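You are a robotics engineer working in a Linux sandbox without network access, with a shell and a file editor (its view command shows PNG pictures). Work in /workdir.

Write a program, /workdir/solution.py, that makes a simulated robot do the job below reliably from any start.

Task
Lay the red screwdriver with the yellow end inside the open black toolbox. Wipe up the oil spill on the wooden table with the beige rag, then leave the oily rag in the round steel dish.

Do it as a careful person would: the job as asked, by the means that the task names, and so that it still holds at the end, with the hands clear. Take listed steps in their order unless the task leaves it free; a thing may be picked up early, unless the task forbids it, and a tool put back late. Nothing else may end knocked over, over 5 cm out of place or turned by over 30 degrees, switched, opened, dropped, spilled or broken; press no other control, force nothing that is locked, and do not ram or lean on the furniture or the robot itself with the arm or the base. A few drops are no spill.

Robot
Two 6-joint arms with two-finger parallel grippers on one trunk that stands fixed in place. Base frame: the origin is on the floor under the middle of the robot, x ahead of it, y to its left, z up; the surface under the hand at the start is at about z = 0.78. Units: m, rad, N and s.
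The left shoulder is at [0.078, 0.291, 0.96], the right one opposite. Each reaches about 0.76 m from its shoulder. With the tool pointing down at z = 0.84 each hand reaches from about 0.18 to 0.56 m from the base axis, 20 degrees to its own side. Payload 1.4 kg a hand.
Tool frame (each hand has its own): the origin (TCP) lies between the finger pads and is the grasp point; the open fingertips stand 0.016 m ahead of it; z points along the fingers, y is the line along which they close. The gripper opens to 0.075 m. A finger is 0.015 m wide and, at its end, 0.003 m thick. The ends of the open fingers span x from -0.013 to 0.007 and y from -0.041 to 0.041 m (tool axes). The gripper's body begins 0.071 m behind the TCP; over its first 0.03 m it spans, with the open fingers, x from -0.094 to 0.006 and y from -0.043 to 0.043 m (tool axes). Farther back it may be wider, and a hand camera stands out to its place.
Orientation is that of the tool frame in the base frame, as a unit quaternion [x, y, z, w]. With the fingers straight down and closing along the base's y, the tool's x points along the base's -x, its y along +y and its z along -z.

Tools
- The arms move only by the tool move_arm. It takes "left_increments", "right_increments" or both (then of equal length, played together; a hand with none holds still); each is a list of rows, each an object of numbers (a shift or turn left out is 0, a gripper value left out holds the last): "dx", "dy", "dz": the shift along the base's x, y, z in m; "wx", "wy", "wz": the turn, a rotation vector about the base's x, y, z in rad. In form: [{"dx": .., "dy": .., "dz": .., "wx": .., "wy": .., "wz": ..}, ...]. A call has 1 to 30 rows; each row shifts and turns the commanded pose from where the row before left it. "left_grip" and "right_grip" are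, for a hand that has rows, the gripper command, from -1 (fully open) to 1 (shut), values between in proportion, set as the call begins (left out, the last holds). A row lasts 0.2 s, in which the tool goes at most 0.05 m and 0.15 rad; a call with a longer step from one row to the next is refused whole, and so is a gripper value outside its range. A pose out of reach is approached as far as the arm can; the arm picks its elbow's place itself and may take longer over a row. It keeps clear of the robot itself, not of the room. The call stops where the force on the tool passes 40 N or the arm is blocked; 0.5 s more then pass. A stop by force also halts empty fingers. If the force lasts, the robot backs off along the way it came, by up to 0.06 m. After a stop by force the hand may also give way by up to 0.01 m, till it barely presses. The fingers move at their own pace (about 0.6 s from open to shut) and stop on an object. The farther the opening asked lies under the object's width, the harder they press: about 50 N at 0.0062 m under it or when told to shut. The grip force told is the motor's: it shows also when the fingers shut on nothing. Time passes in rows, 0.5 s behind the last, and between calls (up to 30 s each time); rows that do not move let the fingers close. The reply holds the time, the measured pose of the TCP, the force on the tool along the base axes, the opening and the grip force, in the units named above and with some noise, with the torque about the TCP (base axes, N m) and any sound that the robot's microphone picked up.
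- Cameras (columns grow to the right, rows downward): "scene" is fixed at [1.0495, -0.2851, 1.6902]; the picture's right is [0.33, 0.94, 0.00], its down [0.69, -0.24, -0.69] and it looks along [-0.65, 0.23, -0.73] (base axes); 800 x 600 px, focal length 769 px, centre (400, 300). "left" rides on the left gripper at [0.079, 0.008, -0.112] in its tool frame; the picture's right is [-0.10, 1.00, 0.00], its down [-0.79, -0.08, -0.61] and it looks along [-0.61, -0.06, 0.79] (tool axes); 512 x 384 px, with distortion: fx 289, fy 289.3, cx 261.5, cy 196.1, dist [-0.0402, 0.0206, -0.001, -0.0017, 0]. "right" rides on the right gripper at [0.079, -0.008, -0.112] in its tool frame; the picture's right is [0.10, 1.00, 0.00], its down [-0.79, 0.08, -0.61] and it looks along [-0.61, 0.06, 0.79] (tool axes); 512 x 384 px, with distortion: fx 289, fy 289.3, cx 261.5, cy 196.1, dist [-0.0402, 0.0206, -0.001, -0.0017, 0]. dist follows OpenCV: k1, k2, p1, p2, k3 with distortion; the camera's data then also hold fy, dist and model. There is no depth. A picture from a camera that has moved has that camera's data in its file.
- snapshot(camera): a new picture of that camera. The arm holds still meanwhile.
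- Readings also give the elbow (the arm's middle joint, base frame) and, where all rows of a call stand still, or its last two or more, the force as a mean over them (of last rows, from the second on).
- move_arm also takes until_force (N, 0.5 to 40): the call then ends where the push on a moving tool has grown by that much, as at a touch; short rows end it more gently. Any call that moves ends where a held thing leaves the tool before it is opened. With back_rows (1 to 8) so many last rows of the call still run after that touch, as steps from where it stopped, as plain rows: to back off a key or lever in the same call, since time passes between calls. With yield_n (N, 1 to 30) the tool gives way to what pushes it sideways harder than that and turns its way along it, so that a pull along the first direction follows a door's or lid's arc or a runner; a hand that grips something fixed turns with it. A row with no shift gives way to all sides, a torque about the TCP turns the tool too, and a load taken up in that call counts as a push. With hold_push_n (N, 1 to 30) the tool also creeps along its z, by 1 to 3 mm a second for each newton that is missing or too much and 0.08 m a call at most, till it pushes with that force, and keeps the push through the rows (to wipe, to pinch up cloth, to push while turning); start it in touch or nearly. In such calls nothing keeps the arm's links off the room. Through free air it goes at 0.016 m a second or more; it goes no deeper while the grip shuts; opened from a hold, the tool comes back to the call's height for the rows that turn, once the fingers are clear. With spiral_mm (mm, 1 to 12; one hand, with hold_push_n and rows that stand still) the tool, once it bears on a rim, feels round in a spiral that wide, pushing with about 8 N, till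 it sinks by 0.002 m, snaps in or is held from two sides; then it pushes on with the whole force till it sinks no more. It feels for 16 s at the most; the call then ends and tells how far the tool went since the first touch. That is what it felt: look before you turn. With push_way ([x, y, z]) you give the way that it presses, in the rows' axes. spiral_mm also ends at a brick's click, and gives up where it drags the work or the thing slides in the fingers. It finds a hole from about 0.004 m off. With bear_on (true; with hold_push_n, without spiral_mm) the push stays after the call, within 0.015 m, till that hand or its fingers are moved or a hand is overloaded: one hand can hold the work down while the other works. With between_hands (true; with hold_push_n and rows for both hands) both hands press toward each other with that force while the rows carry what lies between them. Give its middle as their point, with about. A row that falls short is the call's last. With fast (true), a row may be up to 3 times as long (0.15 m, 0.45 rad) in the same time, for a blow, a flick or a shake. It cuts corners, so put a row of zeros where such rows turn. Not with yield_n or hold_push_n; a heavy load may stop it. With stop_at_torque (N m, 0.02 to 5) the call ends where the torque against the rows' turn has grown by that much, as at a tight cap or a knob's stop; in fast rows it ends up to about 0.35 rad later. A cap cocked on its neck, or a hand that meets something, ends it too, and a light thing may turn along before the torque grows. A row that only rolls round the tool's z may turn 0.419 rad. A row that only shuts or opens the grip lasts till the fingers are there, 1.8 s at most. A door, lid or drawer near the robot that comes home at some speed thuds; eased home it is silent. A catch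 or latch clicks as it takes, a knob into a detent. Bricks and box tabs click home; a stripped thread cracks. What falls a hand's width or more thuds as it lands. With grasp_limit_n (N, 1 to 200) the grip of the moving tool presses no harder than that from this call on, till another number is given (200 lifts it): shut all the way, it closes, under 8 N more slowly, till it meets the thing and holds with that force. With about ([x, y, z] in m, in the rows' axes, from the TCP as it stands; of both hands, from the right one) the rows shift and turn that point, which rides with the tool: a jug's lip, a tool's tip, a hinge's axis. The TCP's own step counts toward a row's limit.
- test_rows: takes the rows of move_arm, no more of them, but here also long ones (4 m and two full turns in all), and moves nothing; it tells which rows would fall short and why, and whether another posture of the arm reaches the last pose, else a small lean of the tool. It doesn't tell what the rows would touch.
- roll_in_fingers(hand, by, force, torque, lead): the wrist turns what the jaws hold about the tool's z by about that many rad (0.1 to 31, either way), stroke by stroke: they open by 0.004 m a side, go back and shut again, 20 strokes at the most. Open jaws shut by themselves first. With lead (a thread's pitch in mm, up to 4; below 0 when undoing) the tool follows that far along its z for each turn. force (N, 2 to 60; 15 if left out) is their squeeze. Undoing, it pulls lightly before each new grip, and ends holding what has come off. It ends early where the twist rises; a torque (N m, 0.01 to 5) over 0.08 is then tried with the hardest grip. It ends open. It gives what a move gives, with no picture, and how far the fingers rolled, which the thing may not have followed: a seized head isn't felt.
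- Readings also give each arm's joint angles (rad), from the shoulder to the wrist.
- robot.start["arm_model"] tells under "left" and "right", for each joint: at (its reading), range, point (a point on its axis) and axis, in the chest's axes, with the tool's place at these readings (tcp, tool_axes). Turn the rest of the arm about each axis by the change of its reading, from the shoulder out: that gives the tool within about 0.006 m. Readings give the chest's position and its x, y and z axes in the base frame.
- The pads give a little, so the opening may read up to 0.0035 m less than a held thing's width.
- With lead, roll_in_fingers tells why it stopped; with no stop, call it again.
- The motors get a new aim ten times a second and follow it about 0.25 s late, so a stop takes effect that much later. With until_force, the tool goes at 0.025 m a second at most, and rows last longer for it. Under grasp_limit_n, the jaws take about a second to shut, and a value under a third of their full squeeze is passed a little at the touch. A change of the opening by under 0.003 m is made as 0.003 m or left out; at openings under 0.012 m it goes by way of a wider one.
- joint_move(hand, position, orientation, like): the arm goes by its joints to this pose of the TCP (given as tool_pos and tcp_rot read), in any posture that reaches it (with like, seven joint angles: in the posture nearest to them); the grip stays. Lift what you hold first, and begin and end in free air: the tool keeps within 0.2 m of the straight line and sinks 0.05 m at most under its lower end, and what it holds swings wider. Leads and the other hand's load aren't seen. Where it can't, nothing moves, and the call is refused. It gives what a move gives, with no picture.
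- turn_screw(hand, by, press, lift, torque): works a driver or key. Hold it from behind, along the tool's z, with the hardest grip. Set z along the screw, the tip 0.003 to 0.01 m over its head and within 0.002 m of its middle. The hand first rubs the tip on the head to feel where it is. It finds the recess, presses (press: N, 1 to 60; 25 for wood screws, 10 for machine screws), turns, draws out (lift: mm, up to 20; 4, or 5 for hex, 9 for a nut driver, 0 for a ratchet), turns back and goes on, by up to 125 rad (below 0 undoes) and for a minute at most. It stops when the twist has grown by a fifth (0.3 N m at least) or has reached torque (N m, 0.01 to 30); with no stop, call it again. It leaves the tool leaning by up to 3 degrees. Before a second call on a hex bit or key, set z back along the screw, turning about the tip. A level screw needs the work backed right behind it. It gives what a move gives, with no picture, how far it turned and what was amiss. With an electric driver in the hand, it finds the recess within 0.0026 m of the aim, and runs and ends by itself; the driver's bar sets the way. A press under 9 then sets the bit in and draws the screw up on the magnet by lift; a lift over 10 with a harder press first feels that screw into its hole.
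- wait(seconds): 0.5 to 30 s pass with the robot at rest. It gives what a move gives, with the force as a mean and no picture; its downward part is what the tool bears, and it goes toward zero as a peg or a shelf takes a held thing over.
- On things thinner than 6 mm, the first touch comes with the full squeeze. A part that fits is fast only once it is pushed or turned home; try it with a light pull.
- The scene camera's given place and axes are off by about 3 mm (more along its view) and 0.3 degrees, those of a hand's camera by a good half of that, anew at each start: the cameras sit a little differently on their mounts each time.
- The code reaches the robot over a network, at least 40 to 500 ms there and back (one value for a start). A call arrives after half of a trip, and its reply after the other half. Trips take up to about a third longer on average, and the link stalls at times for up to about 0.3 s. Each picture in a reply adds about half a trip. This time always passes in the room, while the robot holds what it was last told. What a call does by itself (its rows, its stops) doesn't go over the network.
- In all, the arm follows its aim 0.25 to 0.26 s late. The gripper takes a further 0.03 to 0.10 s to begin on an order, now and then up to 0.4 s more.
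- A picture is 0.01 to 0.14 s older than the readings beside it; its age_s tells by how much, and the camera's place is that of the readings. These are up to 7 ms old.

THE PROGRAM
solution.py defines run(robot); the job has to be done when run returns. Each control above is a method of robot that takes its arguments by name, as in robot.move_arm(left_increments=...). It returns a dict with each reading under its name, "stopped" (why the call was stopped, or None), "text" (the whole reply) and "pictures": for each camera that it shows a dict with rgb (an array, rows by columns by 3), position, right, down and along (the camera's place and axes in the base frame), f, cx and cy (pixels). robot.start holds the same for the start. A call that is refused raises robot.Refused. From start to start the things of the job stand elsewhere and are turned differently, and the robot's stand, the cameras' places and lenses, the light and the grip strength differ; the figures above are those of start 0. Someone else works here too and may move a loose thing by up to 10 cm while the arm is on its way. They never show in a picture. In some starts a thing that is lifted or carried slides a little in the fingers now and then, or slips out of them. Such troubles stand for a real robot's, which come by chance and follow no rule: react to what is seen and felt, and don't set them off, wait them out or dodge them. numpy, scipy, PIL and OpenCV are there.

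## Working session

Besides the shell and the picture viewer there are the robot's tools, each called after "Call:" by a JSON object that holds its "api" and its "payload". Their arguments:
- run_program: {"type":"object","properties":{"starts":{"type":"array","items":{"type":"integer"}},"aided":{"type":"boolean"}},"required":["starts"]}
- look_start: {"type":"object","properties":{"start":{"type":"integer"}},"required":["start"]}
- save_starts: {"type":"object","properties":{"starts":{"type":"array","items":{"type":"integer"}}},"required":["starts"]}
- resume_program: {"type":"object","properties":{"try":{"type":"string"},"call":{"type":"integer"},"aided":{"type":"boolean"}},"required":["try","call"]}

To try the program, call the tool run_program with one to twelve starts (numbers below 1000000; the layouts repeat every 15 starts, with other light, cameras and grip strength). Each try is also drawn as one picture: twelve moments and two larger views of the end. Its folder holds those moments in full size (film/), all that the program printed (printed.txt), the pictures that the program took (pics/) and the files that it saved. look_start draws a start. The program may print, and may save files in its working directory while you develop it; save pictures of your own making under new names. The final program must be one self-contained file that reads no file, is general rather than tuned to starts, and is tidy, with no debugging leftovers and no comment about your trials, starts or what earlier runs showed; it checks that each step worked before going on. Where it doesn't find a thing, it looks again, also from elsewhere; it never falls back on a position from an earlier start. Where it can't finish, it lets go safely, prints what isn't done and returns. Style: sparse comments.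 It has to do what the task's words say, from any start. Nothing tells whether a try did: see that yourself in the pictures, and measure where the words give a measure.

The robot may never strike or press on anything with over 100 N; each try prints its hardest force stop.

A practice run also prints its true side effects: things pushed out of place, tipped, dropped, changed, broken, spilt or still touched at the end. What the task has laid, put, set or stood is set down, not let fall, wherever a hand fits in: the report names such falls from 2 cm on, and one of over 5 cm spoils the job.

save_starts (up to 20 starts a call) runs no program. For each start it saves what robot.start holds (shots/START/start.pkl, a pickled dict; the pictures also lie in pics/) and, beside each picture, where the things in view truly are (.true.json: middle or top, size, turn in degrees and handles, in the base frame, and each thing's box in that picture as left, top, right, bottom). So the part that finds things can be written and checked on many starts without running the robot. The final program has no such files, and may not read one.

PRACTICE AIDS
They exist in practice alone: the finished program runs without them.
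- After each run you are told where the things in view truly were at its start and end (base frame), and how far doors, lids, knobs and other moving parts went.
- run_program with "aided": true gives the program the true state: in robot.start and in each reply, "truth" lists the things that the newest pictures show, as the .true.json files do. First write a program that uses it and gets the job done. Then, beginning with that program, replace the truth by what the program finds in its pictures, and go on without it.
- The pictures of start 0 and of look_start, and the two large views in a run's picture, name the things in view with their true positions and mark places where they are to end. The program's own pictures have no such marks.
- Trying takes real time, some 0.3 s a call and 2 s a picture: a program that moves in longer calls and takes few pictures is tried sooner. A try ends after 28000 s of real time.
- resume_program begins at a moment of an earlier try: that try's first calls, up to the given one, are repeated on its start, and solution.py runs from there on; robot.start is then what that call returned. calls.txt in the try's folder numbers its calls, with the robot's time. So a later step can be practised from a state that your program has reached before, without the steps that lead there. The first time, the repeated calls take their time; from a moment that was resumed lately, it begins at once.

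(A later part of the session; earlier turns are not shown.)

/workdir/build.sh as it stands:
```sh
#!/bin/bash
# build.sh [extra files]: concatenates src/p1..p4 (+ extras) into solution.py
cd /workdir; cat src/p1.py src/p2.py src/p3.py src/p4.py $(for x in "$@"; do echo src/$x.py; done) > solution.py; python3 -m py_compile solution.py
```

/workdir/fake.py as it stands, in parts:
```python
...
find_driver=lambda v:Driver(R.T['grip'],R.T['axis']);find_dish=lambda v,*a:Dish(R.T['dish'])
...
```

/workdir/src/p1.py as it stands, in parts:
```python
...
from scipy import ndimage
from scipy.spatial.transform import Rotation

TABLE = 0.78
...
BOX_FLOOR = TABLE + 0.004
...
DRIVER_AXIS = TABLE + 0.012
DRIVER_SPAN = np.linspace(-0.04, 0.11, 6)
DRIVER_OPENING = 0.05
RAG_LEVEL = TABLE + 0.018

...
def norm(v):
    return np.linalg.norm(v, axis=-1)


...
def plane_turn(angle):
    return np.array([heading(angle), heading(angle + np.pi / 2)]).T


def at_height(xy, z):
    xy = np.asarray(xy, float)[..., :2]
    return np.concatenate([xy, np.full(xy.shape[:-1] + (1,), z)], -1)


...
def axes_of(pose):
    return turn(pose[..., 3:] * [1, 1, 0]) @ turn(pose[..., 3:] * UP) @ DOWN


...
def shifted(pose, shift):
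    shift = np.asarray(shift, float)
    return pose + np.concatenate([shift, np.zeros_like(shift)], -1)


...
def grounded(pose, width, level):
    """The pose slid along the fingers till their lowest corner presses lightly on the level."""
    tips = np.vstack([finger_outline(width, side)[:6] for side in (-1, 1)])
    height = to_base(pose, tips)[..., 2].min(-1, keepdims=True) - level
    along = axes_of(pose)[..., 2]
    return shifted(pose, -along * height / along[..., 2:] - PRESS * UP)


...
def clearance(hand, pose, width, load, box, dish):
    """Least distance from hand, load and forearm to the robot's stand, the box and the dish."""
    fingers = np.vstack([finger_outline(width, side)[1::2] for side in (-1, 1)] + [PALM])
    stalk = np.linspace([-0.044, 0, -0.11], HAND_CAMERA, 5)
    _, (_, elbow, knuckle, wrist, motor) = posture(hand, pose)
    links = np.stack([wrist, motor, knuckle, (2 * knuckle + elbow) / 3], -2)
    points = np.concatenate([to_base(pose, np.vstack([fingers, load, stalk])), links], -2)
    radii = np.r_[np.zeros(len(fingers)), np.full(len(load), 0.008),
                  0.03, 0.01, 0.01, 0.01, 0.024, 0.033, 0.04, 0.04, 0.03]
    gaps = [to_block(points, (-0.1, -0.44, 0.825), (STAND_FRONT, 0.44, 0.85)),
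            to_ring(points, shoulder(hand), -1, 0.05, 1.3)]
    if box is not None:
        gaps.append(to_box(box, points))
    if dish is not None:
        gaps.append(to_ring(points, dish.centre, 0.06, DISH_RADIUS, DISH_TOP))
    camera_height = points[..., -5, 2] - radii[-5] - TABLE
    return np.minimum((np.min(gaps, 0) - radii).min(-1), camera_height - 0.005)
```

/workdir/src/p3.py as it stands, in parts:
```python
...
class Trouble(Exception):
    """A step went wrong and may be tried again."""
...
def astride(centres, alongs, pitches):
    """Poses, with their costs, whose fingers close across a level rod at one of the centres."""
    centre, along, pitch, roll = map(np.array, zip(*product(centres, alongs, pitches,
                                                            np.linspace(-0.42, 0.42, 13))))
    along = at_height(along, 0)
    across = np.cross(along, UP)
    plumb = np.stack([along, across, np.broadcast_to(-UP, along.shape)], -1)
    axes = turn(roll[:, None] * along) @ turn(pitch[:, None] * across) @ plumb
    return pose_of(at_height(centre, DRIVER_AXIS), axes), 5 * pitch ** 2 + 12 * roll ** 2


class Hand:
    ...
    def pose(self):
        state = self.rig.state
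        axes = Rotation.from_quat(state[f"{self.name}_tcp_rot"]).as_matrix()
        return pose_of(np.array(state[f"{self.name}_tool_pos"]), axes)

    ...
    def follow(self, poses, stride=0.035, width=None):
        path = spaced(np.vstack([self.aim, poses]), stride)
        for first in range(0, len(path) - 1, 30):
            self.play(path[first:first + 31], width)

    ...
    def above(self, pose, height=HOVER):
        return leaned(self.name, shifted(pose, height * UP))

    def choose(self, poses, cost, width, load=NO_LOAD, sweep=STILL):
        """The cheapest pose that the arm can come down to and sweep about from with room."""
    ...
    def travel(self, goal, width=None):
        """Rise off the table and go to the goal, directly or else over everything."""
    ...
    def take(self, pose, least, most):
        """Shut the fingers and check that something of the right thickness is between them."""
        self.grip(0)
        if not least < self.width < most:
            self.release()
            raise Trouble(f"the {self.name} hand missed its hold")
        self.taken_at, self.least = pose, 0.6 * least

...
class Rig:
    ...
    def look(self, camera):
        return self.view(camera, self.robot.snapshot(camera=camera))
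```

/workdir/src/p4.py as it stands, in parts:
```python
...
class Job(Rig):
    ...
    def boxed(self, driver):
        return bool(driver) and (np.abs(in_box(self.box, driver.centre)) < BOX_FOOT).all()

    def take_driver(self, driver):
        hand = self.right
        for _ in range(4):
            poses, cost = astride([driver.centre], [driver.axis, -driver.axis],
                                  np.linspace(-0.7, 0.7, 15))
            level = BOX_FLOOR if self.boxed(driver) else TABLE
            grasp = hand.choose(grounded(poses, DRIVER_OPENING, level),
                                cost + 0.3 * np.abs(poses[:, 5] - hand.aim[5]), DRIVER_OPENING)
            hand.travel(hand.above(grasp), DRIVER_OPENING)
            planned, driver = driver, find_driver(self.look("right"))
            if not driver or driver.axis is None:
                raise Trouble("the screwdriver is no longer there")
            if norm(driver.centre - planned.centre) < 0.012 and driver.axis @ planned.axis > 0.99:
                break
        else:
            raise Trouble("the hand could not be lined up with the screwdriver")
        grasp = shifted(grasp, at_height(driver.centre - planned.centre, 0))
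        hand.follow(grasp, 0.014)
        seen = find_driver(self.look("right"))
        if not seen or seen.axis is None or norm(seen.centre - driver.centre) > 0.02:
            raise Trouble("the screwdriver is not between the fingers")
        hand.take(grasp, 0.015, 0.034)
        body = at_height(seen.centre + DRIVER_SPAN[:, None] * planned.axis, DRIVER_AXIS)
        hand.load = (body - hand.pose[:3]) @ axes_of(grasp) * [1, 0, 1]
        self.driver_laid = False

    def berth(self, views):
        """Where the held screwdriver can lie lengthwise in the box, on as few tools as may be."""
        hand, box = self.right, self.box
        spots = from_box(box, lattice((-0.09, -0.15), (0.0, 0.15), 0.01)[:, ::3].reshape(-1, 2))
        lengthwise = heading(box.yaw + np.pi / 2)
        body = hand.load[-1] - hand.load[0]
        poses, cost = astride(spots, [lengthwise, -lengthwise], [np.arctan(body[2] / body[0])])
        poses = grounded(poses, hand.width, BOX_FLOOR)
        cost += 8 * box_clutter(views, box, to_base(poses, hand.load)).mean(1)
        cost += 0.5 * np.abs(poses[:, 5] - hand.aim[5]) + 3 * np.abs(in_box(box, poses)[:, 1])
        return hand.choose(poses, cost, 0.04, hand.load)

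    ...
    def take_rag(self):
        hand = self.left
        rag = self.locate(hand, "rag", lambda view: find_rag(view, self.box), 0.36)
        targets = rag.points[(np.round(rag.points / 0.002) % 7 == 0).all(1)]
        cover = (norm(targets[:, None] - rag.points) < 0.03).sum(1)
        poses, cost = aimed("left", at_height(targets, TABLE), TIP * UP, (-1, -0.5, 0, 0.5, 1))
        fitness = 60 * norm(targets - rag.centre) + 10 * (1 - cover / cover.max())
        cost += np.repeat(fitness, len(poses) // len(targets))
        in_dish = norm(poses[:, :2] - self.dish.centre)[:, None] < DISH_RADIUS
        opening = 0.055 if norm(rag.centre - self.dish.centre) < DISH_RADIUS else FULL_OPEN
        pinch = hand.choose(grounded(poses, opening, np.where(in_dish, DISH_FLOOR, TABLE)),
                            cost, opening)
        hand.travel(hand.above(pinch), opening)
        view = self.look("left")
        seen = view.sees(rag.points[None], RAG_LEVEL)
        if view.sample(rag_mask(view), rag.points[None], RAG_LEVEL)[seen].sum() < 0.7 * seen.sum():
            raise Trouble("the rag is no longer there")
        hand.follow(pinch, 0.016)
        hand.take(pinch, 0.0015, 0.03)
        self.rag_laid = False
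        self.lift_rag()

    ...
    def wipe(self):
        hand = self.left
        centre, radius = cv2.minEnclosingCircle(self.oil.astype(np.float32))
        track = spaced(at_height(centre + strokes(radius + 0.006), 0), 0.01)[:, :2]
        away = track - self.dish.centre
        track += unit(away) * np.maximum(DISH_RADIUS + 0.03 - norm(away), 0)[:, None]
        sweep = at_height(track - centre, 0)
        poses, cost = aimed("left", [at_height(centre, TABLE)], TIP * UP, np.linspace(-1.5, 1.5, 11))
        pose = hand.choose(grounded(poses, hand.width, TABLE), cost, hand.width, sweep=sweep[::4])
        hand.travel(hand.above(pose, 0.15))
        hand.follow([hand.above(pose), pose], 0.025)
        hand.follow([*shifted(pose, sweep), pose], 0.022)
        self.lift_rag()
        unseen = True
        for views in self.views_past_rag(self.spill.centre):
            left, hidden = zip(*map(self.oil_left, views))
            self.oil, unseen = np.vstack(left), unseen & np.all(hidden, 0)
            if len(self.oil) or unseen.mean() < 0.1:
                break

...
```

```bash
cd /workdir && python3 fake.py $(seq 1 44)
```

```text
1 {'left': 300, 'right': 140} worst (0.019, 'take/take_driver') room 0.06 2s grasp [ 0.8   -0.055 -0.404  0.636] place [-0.05  -0.003] [ 0.3   -0.     1.571] pinch [0.003 0.   ] [-0.004 -0.34  -0.011] 
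2 {'left': 301, 'right': 158} worst (0.025, 'release/lay_rag') room 0.07 2s grasp [ 0.793  0.07  -0.005 -0.07 ] place [-0.05  0.  ] [ 0.    -0.    -1.571] pinch [ 0.002 -0.005] [-0.041 -0.378 -0.108] 
3 {'left': 302, 'right': 142} worst (0.022, 'release/lay_rag') room 0.06 1s grasp [ 0.801  0.229 -0.395  1.415] place [-0.05  -0.003] [ 0.3   -0.     1.571] pinch [0.003 0.   ] [-0.004 -0.34  -0.011] 
4 {'left': 302, 'right': 153} worst (0.02, 'wipe/clean_up') room 0.07 2s grasp [ 0.803 -0.229 -0.395  1.727] place [-0.05  -0.027] [-0.3    0.     1.571] pinch [ 0.002 -0.005] [-0.041 -0.378 -0.108] 
5 {'left': 297, 'right': 140} worst (0.017, 'wipe/clean_up') room -0.21 1s grasp [0.796 0.114 0.128 1.459] place [-0.05  -0.031] [0.1   0.    1.571] pinch [0.003 0.   ] [-0.004 -0.34  -0.011] 
6 {'left': 305, 'right': 154} worst (-0.004, 'take/take_driver') room 0.07 1s grasp [ 0.798 -0.331 -0.425 -0.243] place [-0.05  -0.025] [-0.5    0.    -1.571] pinch [ 0.001 -0.002] [-0.114 -0.404 -0.274] 
7 {'left': 320, 'right': 157} worst (-0.018, 'travel/park') room 0.07 2s grasp [ 0.796 -0.056 -0.325 -0.615] place [-0.05  -0.027] [-0.3    0.    -1.571] pinch [0.014 0.001] [-0.002 -0.18  -0.011] 
8 {'left': 307, 'right': 144} worst (0.021, 'release/lay_rag') room 0.10 1s grasp [ 0.793  0.01  -0.069  1.71 ] place [-0.05  0.  ] [-0.     0.     1.571] pinch [0.002 0.003] [-0.068 -0.374 -0.18 ] 
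9 {'left': 299, 'right': 147} worst (0.018, 'wipe/clean_up') room 0.07 1s grasp [ 0.8    0.181 -0.629  0.75 ] place [-0.05  -0.006] [0.6   0.    1.571] pinch [0.004 0.001] [-0.006 -0.58  -0.01 ] 
10 {'left': 297, 'right': 144} worst (0.021, 'release/lay_rag') room 0.07 1s grasp [ 0.792  0.068 -0.073  0.75 ] place [-0.05  -0.001] [0.1   0.    1.571] pinch [ 0.002 -0.005] [-0.041 -0.378 -0.108] 
11 {'left': 308, 'right': 159} worst (0.018, 'travel/lay_driver') room 0.06 1s grasp [ 0.796  0.035 -0.168 -1.983] place [-0.057 -0.031] [ 0.101  0.209 -1.581] pinch [0.002 0.004] [-0.068 -0.374 -0.18 ] 
12 {'left': 322, 'right': 154} worst (-0.017, 'travel/park') room 0.06 2s grasp [ 0.804 -0.076  0.456  1.317] place [-0.048  0.003] [-0.201  0.138  1.585] pinch [0.014 0.001] [-0.002 -0.18  -0.011] 
13 {'left': 308, 'right': 143} worst (0.011, 'wipe/clean_up') room 0.06 1s grasp [ 0.797  0.055 -0.226  1.372] place [-0.05  -0.001] [0.1   0.    1.571] pinch [-0.017 -0.003] [-0.065 -0.697 -0.593] 
14 {'left': 302, 'right': 161} worst (0.022, 'release/lay_driver') room 0.06 1s grasp [ 0.795 -0.242 -0.437  2.635] place [-0.05  -0.023] [-0.5    0.     1.571] pinch [ 0.004 -0.004] [-0.057 -0.577 -0.099] 
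15 {'left': 307, 'right': 152} worst (0.018, 'take_driver/stow_driver') room 0.06 1s grasp [ 0.805 -0.266 -0.506  1.803] place [-0.048  0.006] [-0.401  0.132  1.599] pinch [0.004 0.008] [-0.079 -0.534 -0.146] 
16 {'left': 308, 'right': 153} worst (0.022, 'release/lay_rag') room 0.06 1s grasp [ 0.794 -0.085 -0.088 -0.157] place [-0.05   0.001] [-0.1   -0.    -1.571] pinch [-0.006  0.003] [ 0.008 -0.62   0.012] 
17 {'left': 302, 'right': 140} worst (0.022, 'release/lay_rag') room 0.07 1s grasp [ 0.796 -0.042 -0.167  0.708] place [-0.05  -0.031] [0.1   0.    1.571] pinch [ 0.007 -0.004] [-0.019 -0.62  -0.031] 
18 {'left': 296, 'right': 161} worst (0.022, 'release/lay_rag') room 0.06 2s grasp [ 0.801  0.243 -0.327 -1.73 ] place [-0.05  -0.003] [ 0.3    0.    -1.571] pinch [0.005 0.001] [-0.015 -0.099 -0.151] 
19 {'left': 305, 'right': 148} worst (0.021, 'release/lay_rag') room 0.06 1s grasp [ 0.794  0.149 -0.15   1.121] place [-0.05  -0.002] [0.2   0.    1.571] pinch [ 0.01  -0.001] [-0.005 -0.5   -0.01 ] 
20 {'left': 312, 'right': 154} worst (0.021, 'release/lay_rag') room 0.06 1s grasp [ 0.794 -0.012 -0.121  0.517] place [-0.05  -0.031] [0.1   0.    1.571] pinch [ 0.015 -0.   ] [ 0.019 -0.299  0.065] 
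21 {'left': 308, 'right': 152} worst (0.002, 'travel/lay_driver') room 0.07 1s grasp [ 0.798  0.168 -0.235 -0.199] place [-0.05  -0.028] [-0.2   -0.    -1.571] pinch [-0.003  0.001] [-0.112 -0.61   0.318] 
22 {'left': 306, 'right': 156} worst (-0.018, 'travel/park') room 0.07 2s grasp [ 0.802 -0.204 -0.345  1.535] place [-0.05  -0.028] [-0.2   -0.     1.571] pinch [ 0.017 -0.005] [-0.001 -0.02  -0.074] 
23 {'left': 309, 'right': 147} worst (0.021, 'release/lay_rag') room 0.08 1s grasp [ 0.794  0.088 -0.085  1.416] place [-0.05  -0.031] [0.1   0.    1.571] pinch [-0.013  0.001] [-0.125 -0.607  0.297] 
24 {'left': 303, 'right': 149} worst (0.022, 'release/lay_rag') room 0.06 1s grasp [ 0.796  0.068 -0.158  1.364] place [-0.05  -0.001] [ 0.1   -0.     1.571] pinch [-0.002  0.003] [ 0.048 -0.618  0.078] 
25 {'left': 302, 'right': 145} worst (0.021, 'release/lay_rag') room 0.07 2s grasp [ 0.797 -0.105 -0.207  0.663] place [-0.05  -0.031] [0.1   0.    1.571] pinch [0.009 0.007] [-0.014 -0.42  -0.034] 
26 {'left': 307, 'right': 159} worst (0.028, 'travel/lay_driver') room 0.06 1s grasp [ 0.796  0.059 -0.161 -1.836] place [-0.057 -0.001] [ 0.101  0.209 -1.581] pinch [0.016 0.004] [-0.065 -0.21  -0.302] 
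27 {'left': 317, 'right': 156} worst (-0.017, 'travel/park') room 0.06 2s grasp [ 0.795 -0.166 -0.132  1.905] place [-0.05  -0.028] [-0.2    0.     1.571] pinch [0.005 0.003] [-0.009 -0.14  -0.066] 
28 {'left': 317, 'right': 137} worst (0.022, 'release/lay_rag') room 0.06 1s grasp [0.791 0.    0.    0.509] place [-0.05 -0.03] [-0.     0.     1.571] pinch [-0.062  0.005] [-0.113 -0.772  0.855] 
29 {'left': 307, 'right': 154} worst (0.022, 'release/lay_rag') room 0.06 1s grasp [ 0.798  0.075 -0.357 -0.417] place [-0.05  -0.027] [-0.3    0.    -1.571] pinch [-0.006  0.005] [-0.05  -0.698 -0.572] 
30 {'left': 308, 'right': 168} worst (0.023, 'lay_driver/stow_driver') room 0.07 2s grasp [ 0.795  0.355 -0.185 -2.052] place [-0.05  -0.035] [ 0.4   -0.    -1.571] pinch [-0.008  0.008] [-0.16  -0.64  -0.745] 
31 {'left': 301, 'right': 160} worst (0.005, 'travel/lay_driver') room 0.06 2s grasp [ 0.802  0.168 -0.364 -1.636] place [-0.05  -0.032] [ 0.2   -0.    -1.571] pinch [0.006 0.   ] [-0.086 -0.493 -0.172] 
32 {'left': 304, 'right': 144} worst (0.005, 'travel/lay_driver') room 0.07 1s grasp [ 0.795 -0.032  0.209  0.492] place [-0.05  -0.028] [-0.2    0.     1.571] pinch [-0.001 -0.003] [-0.019 -0.62  -0.031] 
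33 {'left': 308, 'right': 154} worst (0.014, 'release/lay_rag') room 0.06 2s grasp [ 0.794 -0.129 -0.168 -0.996] place [-0.05   0.002] [-0.2   -0.    -1.571] pinch [0.008 0.   ] [ 0.01 -0.14  0.07] 
34 {'left': 307, 'right': 161} worst (0.021, 'release/lay_rag') room 0.07 1s grasp [ 0.793 -0.034 -0.061 -2.075] place [-0.05  0.  ] [ 0.    -0.    -1.571] pinch [-0.013 -0.002] [-0.05  -0.698 -0.572] 
35 {'left': 305, 'right': 147} worst (0.025, 'release/lay_rag') room -0.21 1s grasp [ 0.791 -0.     0.     1.608] place [-0.05  0.  ] [-0.     0.     1.571] pinch [ 0.001 -0.005] [ 0.033 -0.579  0.057] 
36 {'left': 308, 'right': 152} worst (0.021, 'release/lay_rag') room 0.07 1s grasp [ 0.793  0.023 -0.066  1.912] place [-0.05  0.  ] [0.    0.    1.571] pinch [0.005 0.009] [-0.069 -0.251 -0.27 ] 
37 {'left': 325, 'right': 149} worst (-0.018, 'travel/park') room 0.08 2s grasp [ 0.803 -0.203 -0.534  0.49 ] place [-0.049 -0.004] [0.4   0.066 1.557] pinch [0.007 0.   ] [ 0.004 -0.1    0.044] 
38 {'left': 302, 'right': 140} worst (0.021, 'release/lay_rag') room 0.10 1s grasp [0.797 0.004 0.21  1.55 ] place [-0.05  0.  ] [0.    0.    1.571] pinch [-0.     0.008] [-0.101 -0.449 -0.222] 
39 {'left': 307, 'right': 145} worst (0.022, 'release/lay_rag') room 0.06 1s grasp [ 0.794  0.053 -0.11   1.061] place [-0.05  -0.031] [ 0.1   -0.     1.571] pinch [-0.008  0.009] [-0.052 -0.738  0.43 ] 
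40 {'left': 294, 'right': 145} worst (0.012, 'wipe/clean_up') room 0.07 2s grasp [ 0.793 -0.067 -0.02   0.296] place [-0.05 -0.03] [0.    0.    1.571] pinch [0.011 0.004] [-0.059 -0.375 -0.157] 
41 {'left': 311, 'right': 153} worst (0.021, 'release/lay_rag') room 0.06 2s grasp [ 0.796 -0.059 -0.161  1.837] place [-0.057  0.001] [-0.101  0.209  1.581] pinch [0.005 0.002] [-0.029 -0.096 -0.292] 
42 {'left': 311, 'right': 182} worst (-0.017, 'travel/park') room 0.06 2s grasp [ 0.804 -0.061  0.459 -1.019] place [-0.048 -0.003] [ 0.201  0.138 -1.585] pinch [0.012 0.002] [-0.025 -0.138 -0.178] 
43 {'left': 303, 'right': 146} worst (0.009, 'wipe/clean_up') room 0.06 1s grasp [ 0.791 -0.     0.     1.95 ] place [-0.05 -0.03] [-0.    -0.     1.571] pinch [-0.005 -0.007] [ 0.02  -0.58  -0.466] 
44 {'left': 304, 'right': 144} worst (0.005, 'wipe/clean_up') room 0.06 1s grasp [ 0.801  0.233 -0.471  1.213] place [-0.05  -0.034] [0.4   0.    1.571] pinch [-0.007  0.009] [-0.065 -0.697  0.407] 
```

```bash
cd /workdir && python3 - <<'EOF'
s=open('src/p1.py').read()
s=s.replace("camera_height - 0.005)","camera_height)")
s=s.replace("DRIVER_OPENING = 0.05\n","DRIVER_WIDTH = 0.027\n")
open('src/p1.py','w').write(s)
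s=open('src/p3.py').read()
s=s.replace("5 * pitch ** 2 + 12 * roll ** 2","5 * pitch ** 2 + 25 * roll ** 2")
open('src/p3.py','w').write(s)
s=open('src/p4.py').read()
old=s[s.index('    def take_driver('):s.index('    def berth(')]
s=s.replace(old,'''    def plan_grasp(self, driver):
        """Pose and opening; where room is short the fingers come askew and turn the handle."""
        hand = self.right
        centres = driver.centre + np.outer([0, 0.012, 0.024], driver.axis)
        alongs = [way * plane_turn(skew) @ driver.axis
                  for way in (1, -1) for skew in np.linspace(-0.66, 0.66, 7)]
        poses, cost = astride(centres, alongs, np.linspace(-0.6, 0.6, 13))
        skews = np.abs(axes_of(poses)[:, :2, 1] @ driver.axis)
        cost += 12 * skews ** 2 + 2 * skews + 40 * norm(poses[:, :2] - driver.centre)
        cost += 0.3 * np.abs(poses[:, 5] - hand.aim[5])
        level = BOX_FLOOR if self.boxed(driver) else TABLE
        grasp = hand.choose(grounded(poses, DRIVER_WIDTH, level), cost, 0.055)
        return grasp, 0.05 + 0.04 * abs(axes_of(grasp)[:2, 1] @ driver.axis)

    def see_driver(self):
        driver = find_driver(self.look("right"))
        if not driver or driver.axis is None:
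            raise Trouble("the screwdriver is no longer under the hand")
        return driver

    def take_driver(self, driver):
        hand = self.right
        for _ in range(4):
            grasp, opening = self.plan_grasp(driver)
            hand.travel(hand.above(grasp), opening)
            planned, driver = driver, self.see_driver()
            if norm(driver.centre - planned.centre) < 0.012 and driver.axis @ planned.axis > 0.99:
                break
        else:
            raise Trouble("the hand could not be lined up with the screwdriver")
        grasp = shifted(grasp, at_height(driver.centre - planned.centre, 0))
        hand.follow(grasp, 0.014)
        if norm(self.see_driver().centre - driver.centre) > 0.02:
            raise Trouble("the screwdriver is not between the fingers")
        hand.take(grasp, 0.012, 0.036)
        self.driver_laid = False
        held = find_driver(self.look("right"))
        held = held if held and held.axis is not None else driver
        body = at_height(held.centre + np.outer(DRIVER_SPAN, held.axis), DRIVER_AXIS)
        hand.load = (body - hand.pose[:3]) @ axes_of(hand.pose)

''')
s=s.replace('''        cost += np.repeat(fitness, len(poses) // len(targets))
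''','''        cost += np.repeat(fitness, len(poses) // len(targets)) + 20 * abs(axes_of(poses)[:, 2, 1])
''')
open('src/p4.py','w').write(s)
EOF
python3 fake.py $(seq 0 14); V=1 python3 fake.py 5 | grep -B2 -A2 "room -"
```

```text
0 {'left': 305, 'right': 140} worst (0.021, 'release/lay_rag') room 0.07 2s grasp [ 0.793  0.034 -0.117  0.894] place [-0.058 -0.031] [0.1   0.14  1.564] pinch [ 0.001 -0.002] [-0.114 -0.404 -0.274] 
1 {'left': 300, 'right': 139} worst (0.019, 'wipe/clean_up') room 0.06 2s grasp [ 0.795 -0.059 -0.283  0.615] place [-0.058 -0.002] [0.201 0.138 1.557] pinch [0.003 0.   ] [-0.004 -0.34  -0.011] 
2 {'left': 301, 'right': 157} worst (0.025, 'release/lay_rag') room 0.07 2s grasp [ 0.792  0.07  -0.005 -0.07 ] place [-0.059  0.   ] [ 0.     0.14  -1.571] pinch [ 0.002 -0.005] [-0.041 -0.378 -0.108] 
3 {'left': 302, 'right': 144} worst (0.022, 'release/lay_rag') room 0.06 2s grasp [ 0.795  0.103 -0.208  1.592] place [-0.049 -0.001] [0.147 0.069 1.566] pinch [0.003 0.   ] [-0.004 -0.34  -0.011] 
4 {'left': 302, 'right': 153} worst (0.02, 'wipe/clean_up') room 0.06 2s grasp [ 0.796 -0.041 -0.294  1.766] place [-0.057  0.001] [-0.101  0.209  1.581] pinch [ 0.002 -0.005] [-0.041 -0.378 -0.108] 
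5 {'left': 297, 'right': 139} worst (0.017, 'wipe/clean_up') room -0.21 2s grasp [0.794 0.114 0.128 1.459] place [-0.049 -0.031] [0.1   0.07  1.567] pinch [0.003 0.   ] [-0.004 -0.34  -0.011] 
6 {'left': 305, 'right': 160} worst (0.009, 'travel/lay_driver') room 0.05 2s grasp [ 0.796 -0.303 -0.403  2.643] place [-0.04  -0.024] [-0.484 -0.     1.571] pinch [ 0.001 -0.002] [-0.114 -0.404 -0.274] 
7 {'left': 320, 'right': 157} worst (-0.018, 'travel/park') room 0.08 2s grasp [ 0.794  0.055 -0.237 -0.387] place [-0.058  0.002] [-0.169  0.139 -1.559] pinch [0.014 0.001] [-0.002 -0.18  -0.011] 
8 {'left': 307, 'right': 145} worst (0.021, 'release/lay_rag') room 0.06 2s grasp [ 0.792  0.01  -0.069  1.71 ] place [-0.059  0.   ] [0.    0.14  1.571] pinch [0.002 0.003] [-0.068 -0.374 -0.18 ] 
9 {'left': 299, 'right': 144} worst (0.018, 'wipe/clean_up') room 0.07 1s grasp [ 0.793  0.321 -0.511  0.685] place [-0.057  0.021] [0.604 0.184 1.506] pinch [0.004 0.001] [-0.006 -0.58  -0.01 ] 
10 {'left': 297, 'right': 143} worst (0.021, 'release/lay_rag') room 0.06 2s grasp [ 0.792  0.068 -0.073  0.75 ] place [-0.058 -0.001] [0.1   0.14  1.564] pinch [ 0.002 -0.005] [-0.041 -0.378 -0.108] 
11 {'left': 308, 'right': 160} worst (0.018, 'travel/lay_driver') room 0.06 2s grasp [ 0.794  0.035 -0.168 -1.983] place [-0.057 -0.031] [ 0.101  0.209 -1.581] pinch [0.002 0.004] [-0.068 -0.374 -0.18 ] 
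12 {'left': 322, 'right': 157} worst (-0.017, 'travel/park') room 0.06 2s grasp [ 0.8   -0.067  0.506  1.118] place [-0.057  0.003] [-0.211  0.207  1.593] pinch [0.014 0.001] [-0.002 -0.18  -0.011] 
13 {'left': 303, 'right': 182} worst (0.011, 'wipe/clean_up') room 0.06 1s grasp [ 0.794  0.069 -0.157  1.368] place [-0.05   0.001] [-0.1    0.    -1.571] pinch [-0.02   0.024] [-0.034 -0.659 -0.052] 
14 {'left': 302, 'right': 160} worst (0.022, 'release/lay_rag') room 0.06 1s grasp [ 0.795 -0.194 -0.35   2.635] place [-0.05  -0.025] [-0.4    0.     1.571] pinch [ 0.004 -0.004] [-0.057 -0.577 -0.099] 
left 7 [ 0.503  0.205  0.792 -0.021 -0.098  0.09 ] gap 0.058 room 0.17 ['follow', 'wipe', 'clean_up', 'persist']
left 30 [ 0.532  0.23   0.792 -0.021 -0.098  0.09 ] gap 0.023 room 0.37 ['follow', 'wipe', 'clean_up', 'persist']
left 30 [ 0.48   0.215  0.792 -0.021 -0.098  0.09 ] gap 0.020 room -0.21 ['follow', 'wipe', 'clean_up', 'persist']
left 15 [ 0.503  0.205  0.792 -0.021 -0.098  0.09 ] gap 0.017 room 0.31 ['follow', 'wipe', 'clean_up', 'persist']
left 4 [ 0.503  0.205  0.857 -0.021 -0.098  0.09 ] gap 0.074 room 0.43 ['follow', 'travel', 'lift_rag', 'wipe']
--
left 5 [ 0.484  0.21   0.925 -0.004 -0.02  -0.21 ] gap 0.093 room 0.08 ['follow', 'travel', 'inspect', 'clean_up']
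left 8 [ 0.27  0.33  1.   -0.   -0.   -0.4 ] gap 0.071 room 0.14 ['follow', 'travel', 'park', 'withdraw']
5 {'left': 297, 'right': 139} worst (0.017, 'wipe/clean_up') room -0.21 2s grasp [0.794 0.114 0.128 1.459] place [-0.049 -0.031] [0.1   0.07  1.567] pinch [0.003 0.   ] [-0.004 -0.34  -0.011] {'rag': array([0.621, 0.294]), 'oil': array([0.505, 0.205]), 'dish': array([0.349, 0.19 ]), 'box': array([ 0.53, -0.29]), 'grip': array([ 0.231, -0.272]), 'axis': array([0.105, 0.995])}
```

```bash
cd /workdir && python3 - <<'EOF'
s=open('src/p4.py').read()
s=s.replace('''        pose = hand.choose(grounded(poses, hand.width, TABLE), cost, hand.width, sweep=sweep[::4])
''','''        pose = hand.choose(grounded(poses, hand.width, TABLE), cost, hand.width,
                           sweep=sweep[ConvexHull(track).vertices])
''')
open('src/p4.py','w').write(s)
s=open('src/p1.py').read()
s=s.replace("from scipy.spatial.transform","from scipy.spatial import ConvexHull\nfrom scipy.spatial.transform")
open('src/p1.py','w').write(s)
EOF
cat > src/only1.py <<'EOF'
Job.clean_up = lambda self: True
EOF
./build.sh dbg only1; python3 fake.py 5
```

```text
5 {'left': 297, 'right': 139} worst (0.016, 'wipe/clean_up') room 0.08 2s grasp [0.794 0.114 0.128 1.459] place [-0.049 -0.031] [0.1   0.07  1.567] pinch [0.003 0.   ] [-0.004 -0.34  -0.011] 
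```

Call:
{"api": "run_program", "payload": {"starts": [0,4,6,7], "aided": true}}

```text
start 0: the program ran to its end; ended at 47 s after 28 calls; force stops 0; side effects: none; picture: runs/012_start0/film.png
truly, at the start (base frame, m): insulated flat screwdriver middle [0.287, -0.15, 0.792], turned 51.0 degrees; toolbox top [0.53, -0.44, 0.784], turned -180.0 degrees; rag middle [0.621, 0.144, 0.793], its own corners [[0.597, 0.082, 0.781], [0.498, 0.185, 0.794], [0.596, 0.165, 0.805], [0.755, 0.075, 0.781]], 27% lying open; parts dish top [0.274, 0.105, 0.794], turned 152.0 degrees; front-end toolbox latch middle [0.38, -0.235, 0.873], turned to 165.0 degrees (shut 0.0, open 165.0); steel parts dish middle [0.274, 0.105, 0.801], turned 152.0 degrees; small adjustable wrench jaw middle [0.461, -0.169, 0.791], slid to 0.0107 (shut 0.0, open 0.023); small adjustable wrench worm middle [0.457, -0.187, 0.79], turned to 1161.3 degrees (shut 0.0, open 2555.0); small adjustable wrench middle [0.452, -0.249, 0.79], turned 90.0 degrees; large ratchet middle [0.49, -0.234, 0.798], turned -90.0 degrees; short extension bar middle [0.53, -0.215, 0.792], turned -90.0 degrees; teal flat screwdriver middle [0.556, -0.264, 0.792], turned -97.0 degrees; large ratchet lever middle [0.503, -0.319, 0.803], turned to 25.0 degrees (shut -25.0, open 25.0); brown cross-head screwdriver middle [0.59, -0.265, 0.796], turned -90.0 degrees; small ratchet middle [0.624, -0.243, 0.795], turned -90.0 degrees; toolbox middle [0.526, -0.44, 0.855], turned -180.0 degrees
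truly, at the end (base frame, m): insulated flat screwdriver middle [0.473, -0.469, 0.796], turned 86.0 degrees; toolbox top [0.53, -0.44, 0.784], turned -180.0 degrees; rag middle [0.621, 0.144, 0.793], its own corners [[0.597, 0.082, 0.781], [0.498, 0.185, 0.794], [0.596, 0.165, 0.805], [0.755, 0.075, 0.781]], 27% lying open; parts dish top [0.274, 0.105, 0.794], turned 152.0 degrees; front-end toolbox latch middle [0.38, -0.235, 0.873], turned to 165.0 degrees (shut 0.0, open 165.0); small adjustable wrench middle [0.452, -0.249, 0.79], turned 90.0 degrees; small adjustable wrench worm middle [0.457, -0.187, 0.79], turned to 1161.3 degrees (shut 0.0, open 2555.0); large ratchet lever middle [0.503, -0.319, 0.803], turned to 25.0 degrees (shut -25.0, open 25.0); steel parts dish middle [0.274, 0.105, 0.801], turned 152.0 degrees; large ratchet middle [0.49, -0.234, 0.798], turned -90.0 degrees; small adjustable wrench jaw middle [0.461, -0.169, 0.791], slid to 0.0107 (shut 0.0, open 0.023); toolbox middle [0.526, -0.44, 0.855], turned -180.0 degrees; short extension bar middle [0.53, -0.215, 0.792], turned -90.0 degrees; teal flat screwdriver middle [0.556, -0.264, 0.792], turned -97.0 degrees; large adjustable wrench middle [0.519, -0.479, 0.794], turned -94.0 degrees; brown cross-head screwdriver middle [0.59, -0.265, 0.796], turned -90.0 degrees
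truly, parts that move: front-end toolbox latch turns from 0 (shut) to 165 (open) degrees: 165 at the start, 165 to 165 on the way, 165 at the end; small adjustable wrench jaw slides from 0 (shut) to 23 (open) mm: 10.7 at the start, 10.7 to 10.7 on the way, 10.7 at the end; small adjustable wrench worm turns from 0 (shut) to 2555 (open) degrees: 1161.3 at the start, 1161.3 to 1161.3 on the way, 1161.3 at the end; large ratchet lever turns from -25 (shut) to 25 (open) degrees: 25 at the start, 25 to 25 on the way, 25 at the end; large adjustable wrench worm turns from 0 (shut) to 2555 (open) degrees: 1858.1 at the start, 1858.1 to 1858.1 on the way, 1858.1 at the end; large adjustable wrench jaw slides from 0 (shut) to 44 (open) mm: 32 at the start, 32 to 32 on the way, 32 at the end; toolbox lid turns from 0 (shut) to 112 (open) degrees: 112 at the start, 112 to 112 on the way, 112 at the end
Not done: the oil is not all wiped up.
Not done: the rag is not in the dish.
calls 28 cpu 7

start 4: the program ran to its end; ended at 42 s after 30 calls; force stops 0; side effects: none; picture: runs/012_start4/film.png
truly, at the start (base frame, m): insulated flat screwdriver middle [0.334, -0.306, 0.792], turned 102.0 degrees; toolbox top [0.53, -0.34, 0.784], turned -180.0 degrees; rag middle [0.621, 0.244, 0.793], its own corners [[0.597, 0.182, 0.781], [0.498, 0.285, 0.794], [0.596, 0.265, 0.805], [0.755, 0.175, 0.781]], 27% lying open; parts dish top [0.341, 0.198, 0.794], turned -14.0 degrees; front-end toolbox latch middle [0.38, -0.135, 0.873], turned to 165.0 degrees (shut 0.0, open 165.0); steel parts dish middle [0.341, 0.198, 0.801], turned -14.0 degrees; small adjustable wrench middle [0.452, -0.149, 0.79], turned 90.0 degrees; large ratchet middle [0.49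, -0.134, 0.798], turned -90.0 degrees; toolbox middle [0.526, -0.34, 0.855], turned -180.0 degrees; teal flat screwdriver middle [0.555, -0.164, 0.792], turned -97.0 degrees; brown cross-head screwdriver middle [0.59, -0.165, 0.796], turned -90.0 degrees; large adjustable wrench middle [0.519, -0.379, 0.794], turned -94.0 degrees; small ratchet middle [0.624, -0.143, 0.795], turned -90.0 degrees; large adjustable wrench worm middle [0.501, -0.496, 0.796], turned to 1858.1 degrees (shut 0.0, open 2555.0); medium adjustable wrench middle [0.601, -0.394, 0.792], turned -93.0 degrees; drill box middle [0.722, -0.122, 0.846], turned 117.0 degrees
truly, at the end (base frame, m): insulated flat screwdriver middle [0.481, -0.359, 0.796], turned 85.0 degrees; toolbox top [0.53, -0.34, 0.784], turned -180.0 degrees; rag middle [0.621, 0.244, 0.793], its own corners [[0.597, 0.182, 0.781], [0.498, 0.285, 0.794], [0.596, 0.265, 0.805], [0.755, 0.175, 0.781]], 27% lying open; parts dish top [0.341, 0.198, 0.794], turned -14.0 degrees; front-end toolbox latch middle [0.38, -0.135, 0.873], turned to 165.0 degrees (shut 0.0, open 165.0); steel parts dish middle [0.341, 0.198, 0.801], turned -14.0 degrees; toolbox middle [0.526, -0.34, 0.855], turned -180.0 degrees; small adjustable wrench middle [0.452, -0.149, 0.79], turned 90.0 degrees; large adjustable wrench middle [0.519, -0.379, 0.794], turned -94.0 degrees; large ratchet middle [0.49, -0.134, 0.798], turned -90.0 degrees; large adjustable wrench worm middle [0.501, -0.496, 0.796], turned to 1858.1 degrees (shut 0.0, open 2555.0); large adjustable wrench jaw middle [0.48, -0.524, 0.796], slid to 0.032 (shut 0.0, open 0.044); medium adjustable wrench middle [0.601, -0.394, 0.792], turned -93.0 degrees; teal flat screwdriver middle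 [0.555, -0.164, 0.792], turned -97.0 degrees; medium adjustable wrench worm middle [0.588, -0.488, 0.793], turned to 1509.7 degrees (shut 0.0, open 2555.0); medium adjustable wrench jaw middle [0.576, -0.512, 0.794], slid to 0.0208 (shut 0.0, open 0.035)
truly, parts that move: front-end toolbox latch turns from 0 (shut) to 165 (open) degrees: 165 at the start, 165 to 165 on the way, 165 at the end; large adjustable wrench worm turns from 0 (shut) to 2555 (open) degrees: 1858.1 at the start, 1858.1 to 1858.1 on the way, 1858.1 at the end; large adjustable wrench jaw slides from 0 (shut) to 44 (open) mm: 32 at the start, 32 to 32 on the way, 32 at the end; medium adjustable wrench worm turns from 0 (shut) to 2555 (open) degrees: 1509.7 at the start, 1509.7 to 1509.7 on the way, 1509.7 at the end; medium adjustable wrench jaw slides from 0 (shut) to 35 (open) mm: 20.8 at the start, 20.8 to 20.8 on the way, 20.8 at the end; chair-end toolbox latch turns from 0 (shut) to 165 (open) degrees: 165 at the start, 165 to 165 on the way, 165 at the end; toolbox lid turns from 0 (shut) to 112 (open) degrees: 112 at the start, 112 to 112 on the way, 112 at the end
Not done: the oil is not all wiped up.
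Not done: the rag is not in the dish.
calls 30 cpu 7

start 6: the program ran to its end; ended at 44 s after 32 calls; force stops 0; side effects: none; picture: runs/012_start6/film.png
truly, at the start (base frame, m): insulated flat screwdriver middle [0.283, -0.231, 0.792], turned 163.0 degrees; toolbox top [0.53, -0.44, 0.784], turned -180.0 degrees; rag middle [0.621, 0.144, 0.793], its own corners [[0.597, 0.082, 0.781], [0.498, 0.185, 0.794], [0.596, 0.165, 0.805], [0.755, 0.075, 0.781]], 27% lying open; parts dish top [0.305, 0.172, 0.794], turned -110.0 degrees; front-end toolbox latch middle [0.38, -0.235, 0.873], turned to 165.0 degrees (shut 0.0, open 165.0); steel parts dish middle [0.305, 0.172, 0.801], turned -110.0 degrees; small adjustable wrench worm middle [0.457, -0.187, 0.79], turned to 1161.3 degrees (shut 0.0, open 2555.0); small adjustable wrench jaw middle [0.461, -0.169, 0.791], slid to 0.0107 (shut 0.0, open 0.023); small adjustable wrench middle [0.452, -0.249, 0.79], turned 90.0 degrees; large ratchet middle [0.49, -0.234, 0.798], turned -90.0 degrees; short extension bar middle [0.53, -0.215, 0.792], turned -90.0 degrees; large ratchet lever middle [0.503, -0.319, 0.803], turned to 25.0 degrees (shut -25.0, open 25.0); teal flat screwdriver middle [0.556, -0.264, 0.792], turned -97.0 degrees; brown cross-head screwdriver middle [0.59, -0.265, 0.796], turned -90.0 degrees; toolbox middle [0.526, -0.44, 0.855], turned -180.0 degrees; small ratchet middle [0.624, -0.243, 0.795], turned -90.0 degrees
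truly, at the end (base frame, m): insulated flat screwdriver middle [0.49, -0.545, 0.812], turned 93.0 degrees; toolbox top [0.53, -0.44, 0.784], turned -180.0 degrees; rag middle [0.621, 0.144, 0.793], its own corners [[0.597, 0.082, 0.781], [0.498, 0.185, 0.794], [0.596, 0.165, 0.805], [0.755, 0.075, 0.781]], 27% lying open; parts dish top [0.305, 0.172, 0.794], turned -110.0 degrees; front-end toolbox latch middle [0.38, -0.235, 0.873], turned to 165.0 degrees (shut 0.0, open 165.0); steel parts dish middle [0.305, 0.172, 0.801], turned -110.0 degrees; small adjustable wrench middle [0.452, -0.249, 0.79], turned 90.0 degrees; small adjustable wrench worm middle [0.457, -0.187, 0.79], turned to 1161.3 degrees (shut 0.0, open 2555.0); large ratchet lever middle [0.503, -0.319, 0.803], turned to 25.0 degrees (shut -25.0, open 25.0); large ratchet middle [0.49, -0.234, 0.798], turned -90.0 degrees; small adjustable wrench jaw middle [0.461, -0.169, 0.791], slid to 0.0107 (shut 0.0, open 0.023); toolbox middle [0.526, -0.44, 0.855], turned -180.0 degrees; short extension bar middle [0.53, -0.215, 0.792], turned -90.0 degrees; teal flat screwdriver middle [0.556, -0.264, 0.792], turned -97.0 degrees; large adjustable wrench middle [0.518, -0.479, 0.794], turned -94.0 degrees; brown cross-head screwdriver middle [0.59, -0.265, 0.796], turned -90.0 degrees
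truly, parts that move: front-end toolbox latch turns from 0 (shut) to 165 (open) degrees: 165 at the start, 165 to 165 on the way, 165 at the end; small adjustable wrench worm turns from 0 (shut) to 2555 (open) degrees: 1161.3 at the start, 1161.3 to 1161.3 on the way, 1161.3 at the end; small adjustable wrench jaw slides from 0 (shut) to 23 (open) mm: 10.7 at the start, 10.7 to 10.7 on the way, 10.7 at the end; large ratchet lever turns from -25 (shut) to 25 (open) degrees: 25 at the start, 25 to 25 on the way, 25 at the end; large adjustable wrench worm turns from 0 (shut) to 2555 (open) degrees: 1858.1 at the start, 1858.1 to 1858.1 on the way, 1858.1 at the end; medium adjustable wrench jaw slides from 0 (shut) to 35 (open) mm: 20.8 at the start, 20.8 to 20.8 on the way, 20.8 at the end; toolbox lid turns from 0 (shut) to 112 (open) degrees: 112 at the start, 112 to 112 on the way, 112 at the end; large adjustable wrench jaw slides from 0 (shut) to 44 (open) mm: 32 at the start, 32 to 32 on the way, 32 at the end
Not done: the oil is not all wiped up.
Not done: the rag is not in the dish.
calls 32 cpu 7

start 7: the program ran to its end; ended at 52 s after 31 calls; force stops 0; side effects: none; picture: runs/012_start7/film.png
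truly, at the start (base frame, m): insulated flat screwdriver middle [0.22, -0.158, 0.792], turned 146.0 degrees; toolbox top [0.48, -0.29, 0.784], turned -180.0 degrees; rag middle [0.571, 0.293, 0.793], its own corners [[0.547, 0.232, 0.781], [0.448, 0.335, 0.794], [0.546, 0.315, 0.805], [0.705, 0.224, 0.781]], 27% lying open; parts dish top [0.234, 0.189, 0.794], turned 118.0 degrees; steel parts dish middle [0.234, 0.189, 0.801], turned 118.0 degrees; chair-end toolbox latch middle [0.33, -0.495, 0.873], turned to 165.0 degrees (shut 0.0, open 165.0); large adjustable wrench middle [0.468, -0.33, 0.794], turned -94.0 degrees; toolbox middle [0.476, -0.29, 0.855], turned -180.0 degrees; front-end toolbox latch middle [0.33, -0.085, 0.873], turned to 165.0 degrees (shut 0.0, open 165.0); large adjustable wrench jaw middle [0.429, -0.474, 0.796], slid to 0.032 (shut 0.0, open 0.044); large adjustable wrench worm middle [0.451, -0.446, 0.796], turned to 1858.1 degrees (shut 0.0, open 2555.0); small adjustable wrench middle [0.402, -0.1, 0.79], turned 90.0 degrees; medium adjustable wrench middle [0.551, -0.345, 0.792], turned -93.0 degrees; large ratchet middle [0.44, -0.084, 0.798], turned -90.0 degrees; medium adjustable wrench jaw middle [0.526, -0.462, 0.794], slid to 0.0208 (shut 0.0, open 0.035); teal flat screwdriver middle [0.505, -0.114, 0.792], turned -97.0 degrees
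truly, at the end (base frame, m): insulated flat screwdriver middle [0.241, -0.144, 0.792], turned 111.0 degrees; toolbox top [0.48, -0.29, 0.784], turned -180.0 degrees; rag middle [0.571, 0.293, 0.793], its own corners [[0.547, 0.232, 0.781], [0.448, 0.335, 0.794], [0.546, 0.315, 0.805], [0.705, 0.224, 0.781]], 27% lying open; parts dish top [0.234, 0.189, 0.794], turned 118.0 degrees; chair-end toolbox latch middle [0.33, -0.495, 0.873], turned to 165.0 degrees (shut 0.0, open 165.0); steel parts dish middle [0.234, 0.189, 0.801], turned 118.0 degrees; front-end toolbox latch middle [0.33, -0.085, 0.873], turned to 165.0 degrees (shut 0.0, open 165.0); toolbox middle [0.476, -0.29, 0.855], turned -180.0 degrees; large adjustable wrench middle [0.468, -0.33, 0.794], turned -94.0 degrees; large adjustable wrench worm middle [0.451, -0.446, 0.796], turned to 1858.1 degrees (shut 0.0, open 2555.0); large adjustable wrench jaw middle [0.429, -0.474, 0.796], slid to 0.032 (shut 0.0, open 0.044); small adjustable wrench middle [0.402, -0.1, 0.79], turned 90.0 degrees; large ratchet middle [0.44, -0.084, 0.798], turned -90.0 degrees; medium adjustable wrench middle [0.551, -0.345, 0.792], turned -93.0 degrees; medium adjustable wrench worm middle [0.538, -0.438, 0.793], turned to 1509.7 degrees (shut 0.0, open 2555.0); medium adjustable wrench jaw middle [0.526, -0.462, 0.794], slid to 0.0208 (shut 0.0, open 0.035)
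truly, parts that move: chair-end toolbox latch turns from 0 (shut) to 165 (open) degrees: 165 at the start, 165 to 165 on the way, 165 at the end; front-end toolbox latch turns from 0 (shut) to 165 (open) degrees: 165 at the start, 165 to 165 on the way, 165 at the end; large adjustable wrench jaw slides from 0 (shut) to 44 (open) mm: 32 at the start, 32 to 32 on the way, 32 at the end; large adjustable wrench worm turns from 0 (shut) to 2555 (open) degrees: 1858.1 at the start, 1858.1 to 1858.1 on the way, 1858.1 at the end; medium adjustable wrench jaw slides from 0 (shut) to 35 (open) mm: 20.8 at the start, 20.8 to 20.8 on the way, 20.8 at the end; medium adjustable wrench worm turns from 0 (shut) to 2555 (open) degrees: 1509.7 at the start, 1509.7 to 1509.7 on the way, 1509.7 at the end; small adjustable wrench jaw slides from 0 (shut) to 23 (open) mm: 10.7 at the start, 10.7 to 10.7 on the way, 10.7 at the end
Trying again: the left arm stopped: out of reach.
Trying again: the right hand has no free way.
Trying again: the right hand has no free way.
Trying again: the right hand has no free way.
Trying again: the right hand has no free way.
Trying again: the right hand has no free way.
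Trying again: the right hand has no free way.
Trying again: the right hand has no free way.
Trying again: the right hand has no free way.
Not done: the screwdriver is not in the toolbox.
Not done: the oil is not all wiped up.
Not done: the rag is not in the dish.
calls 31 cpu 10
```

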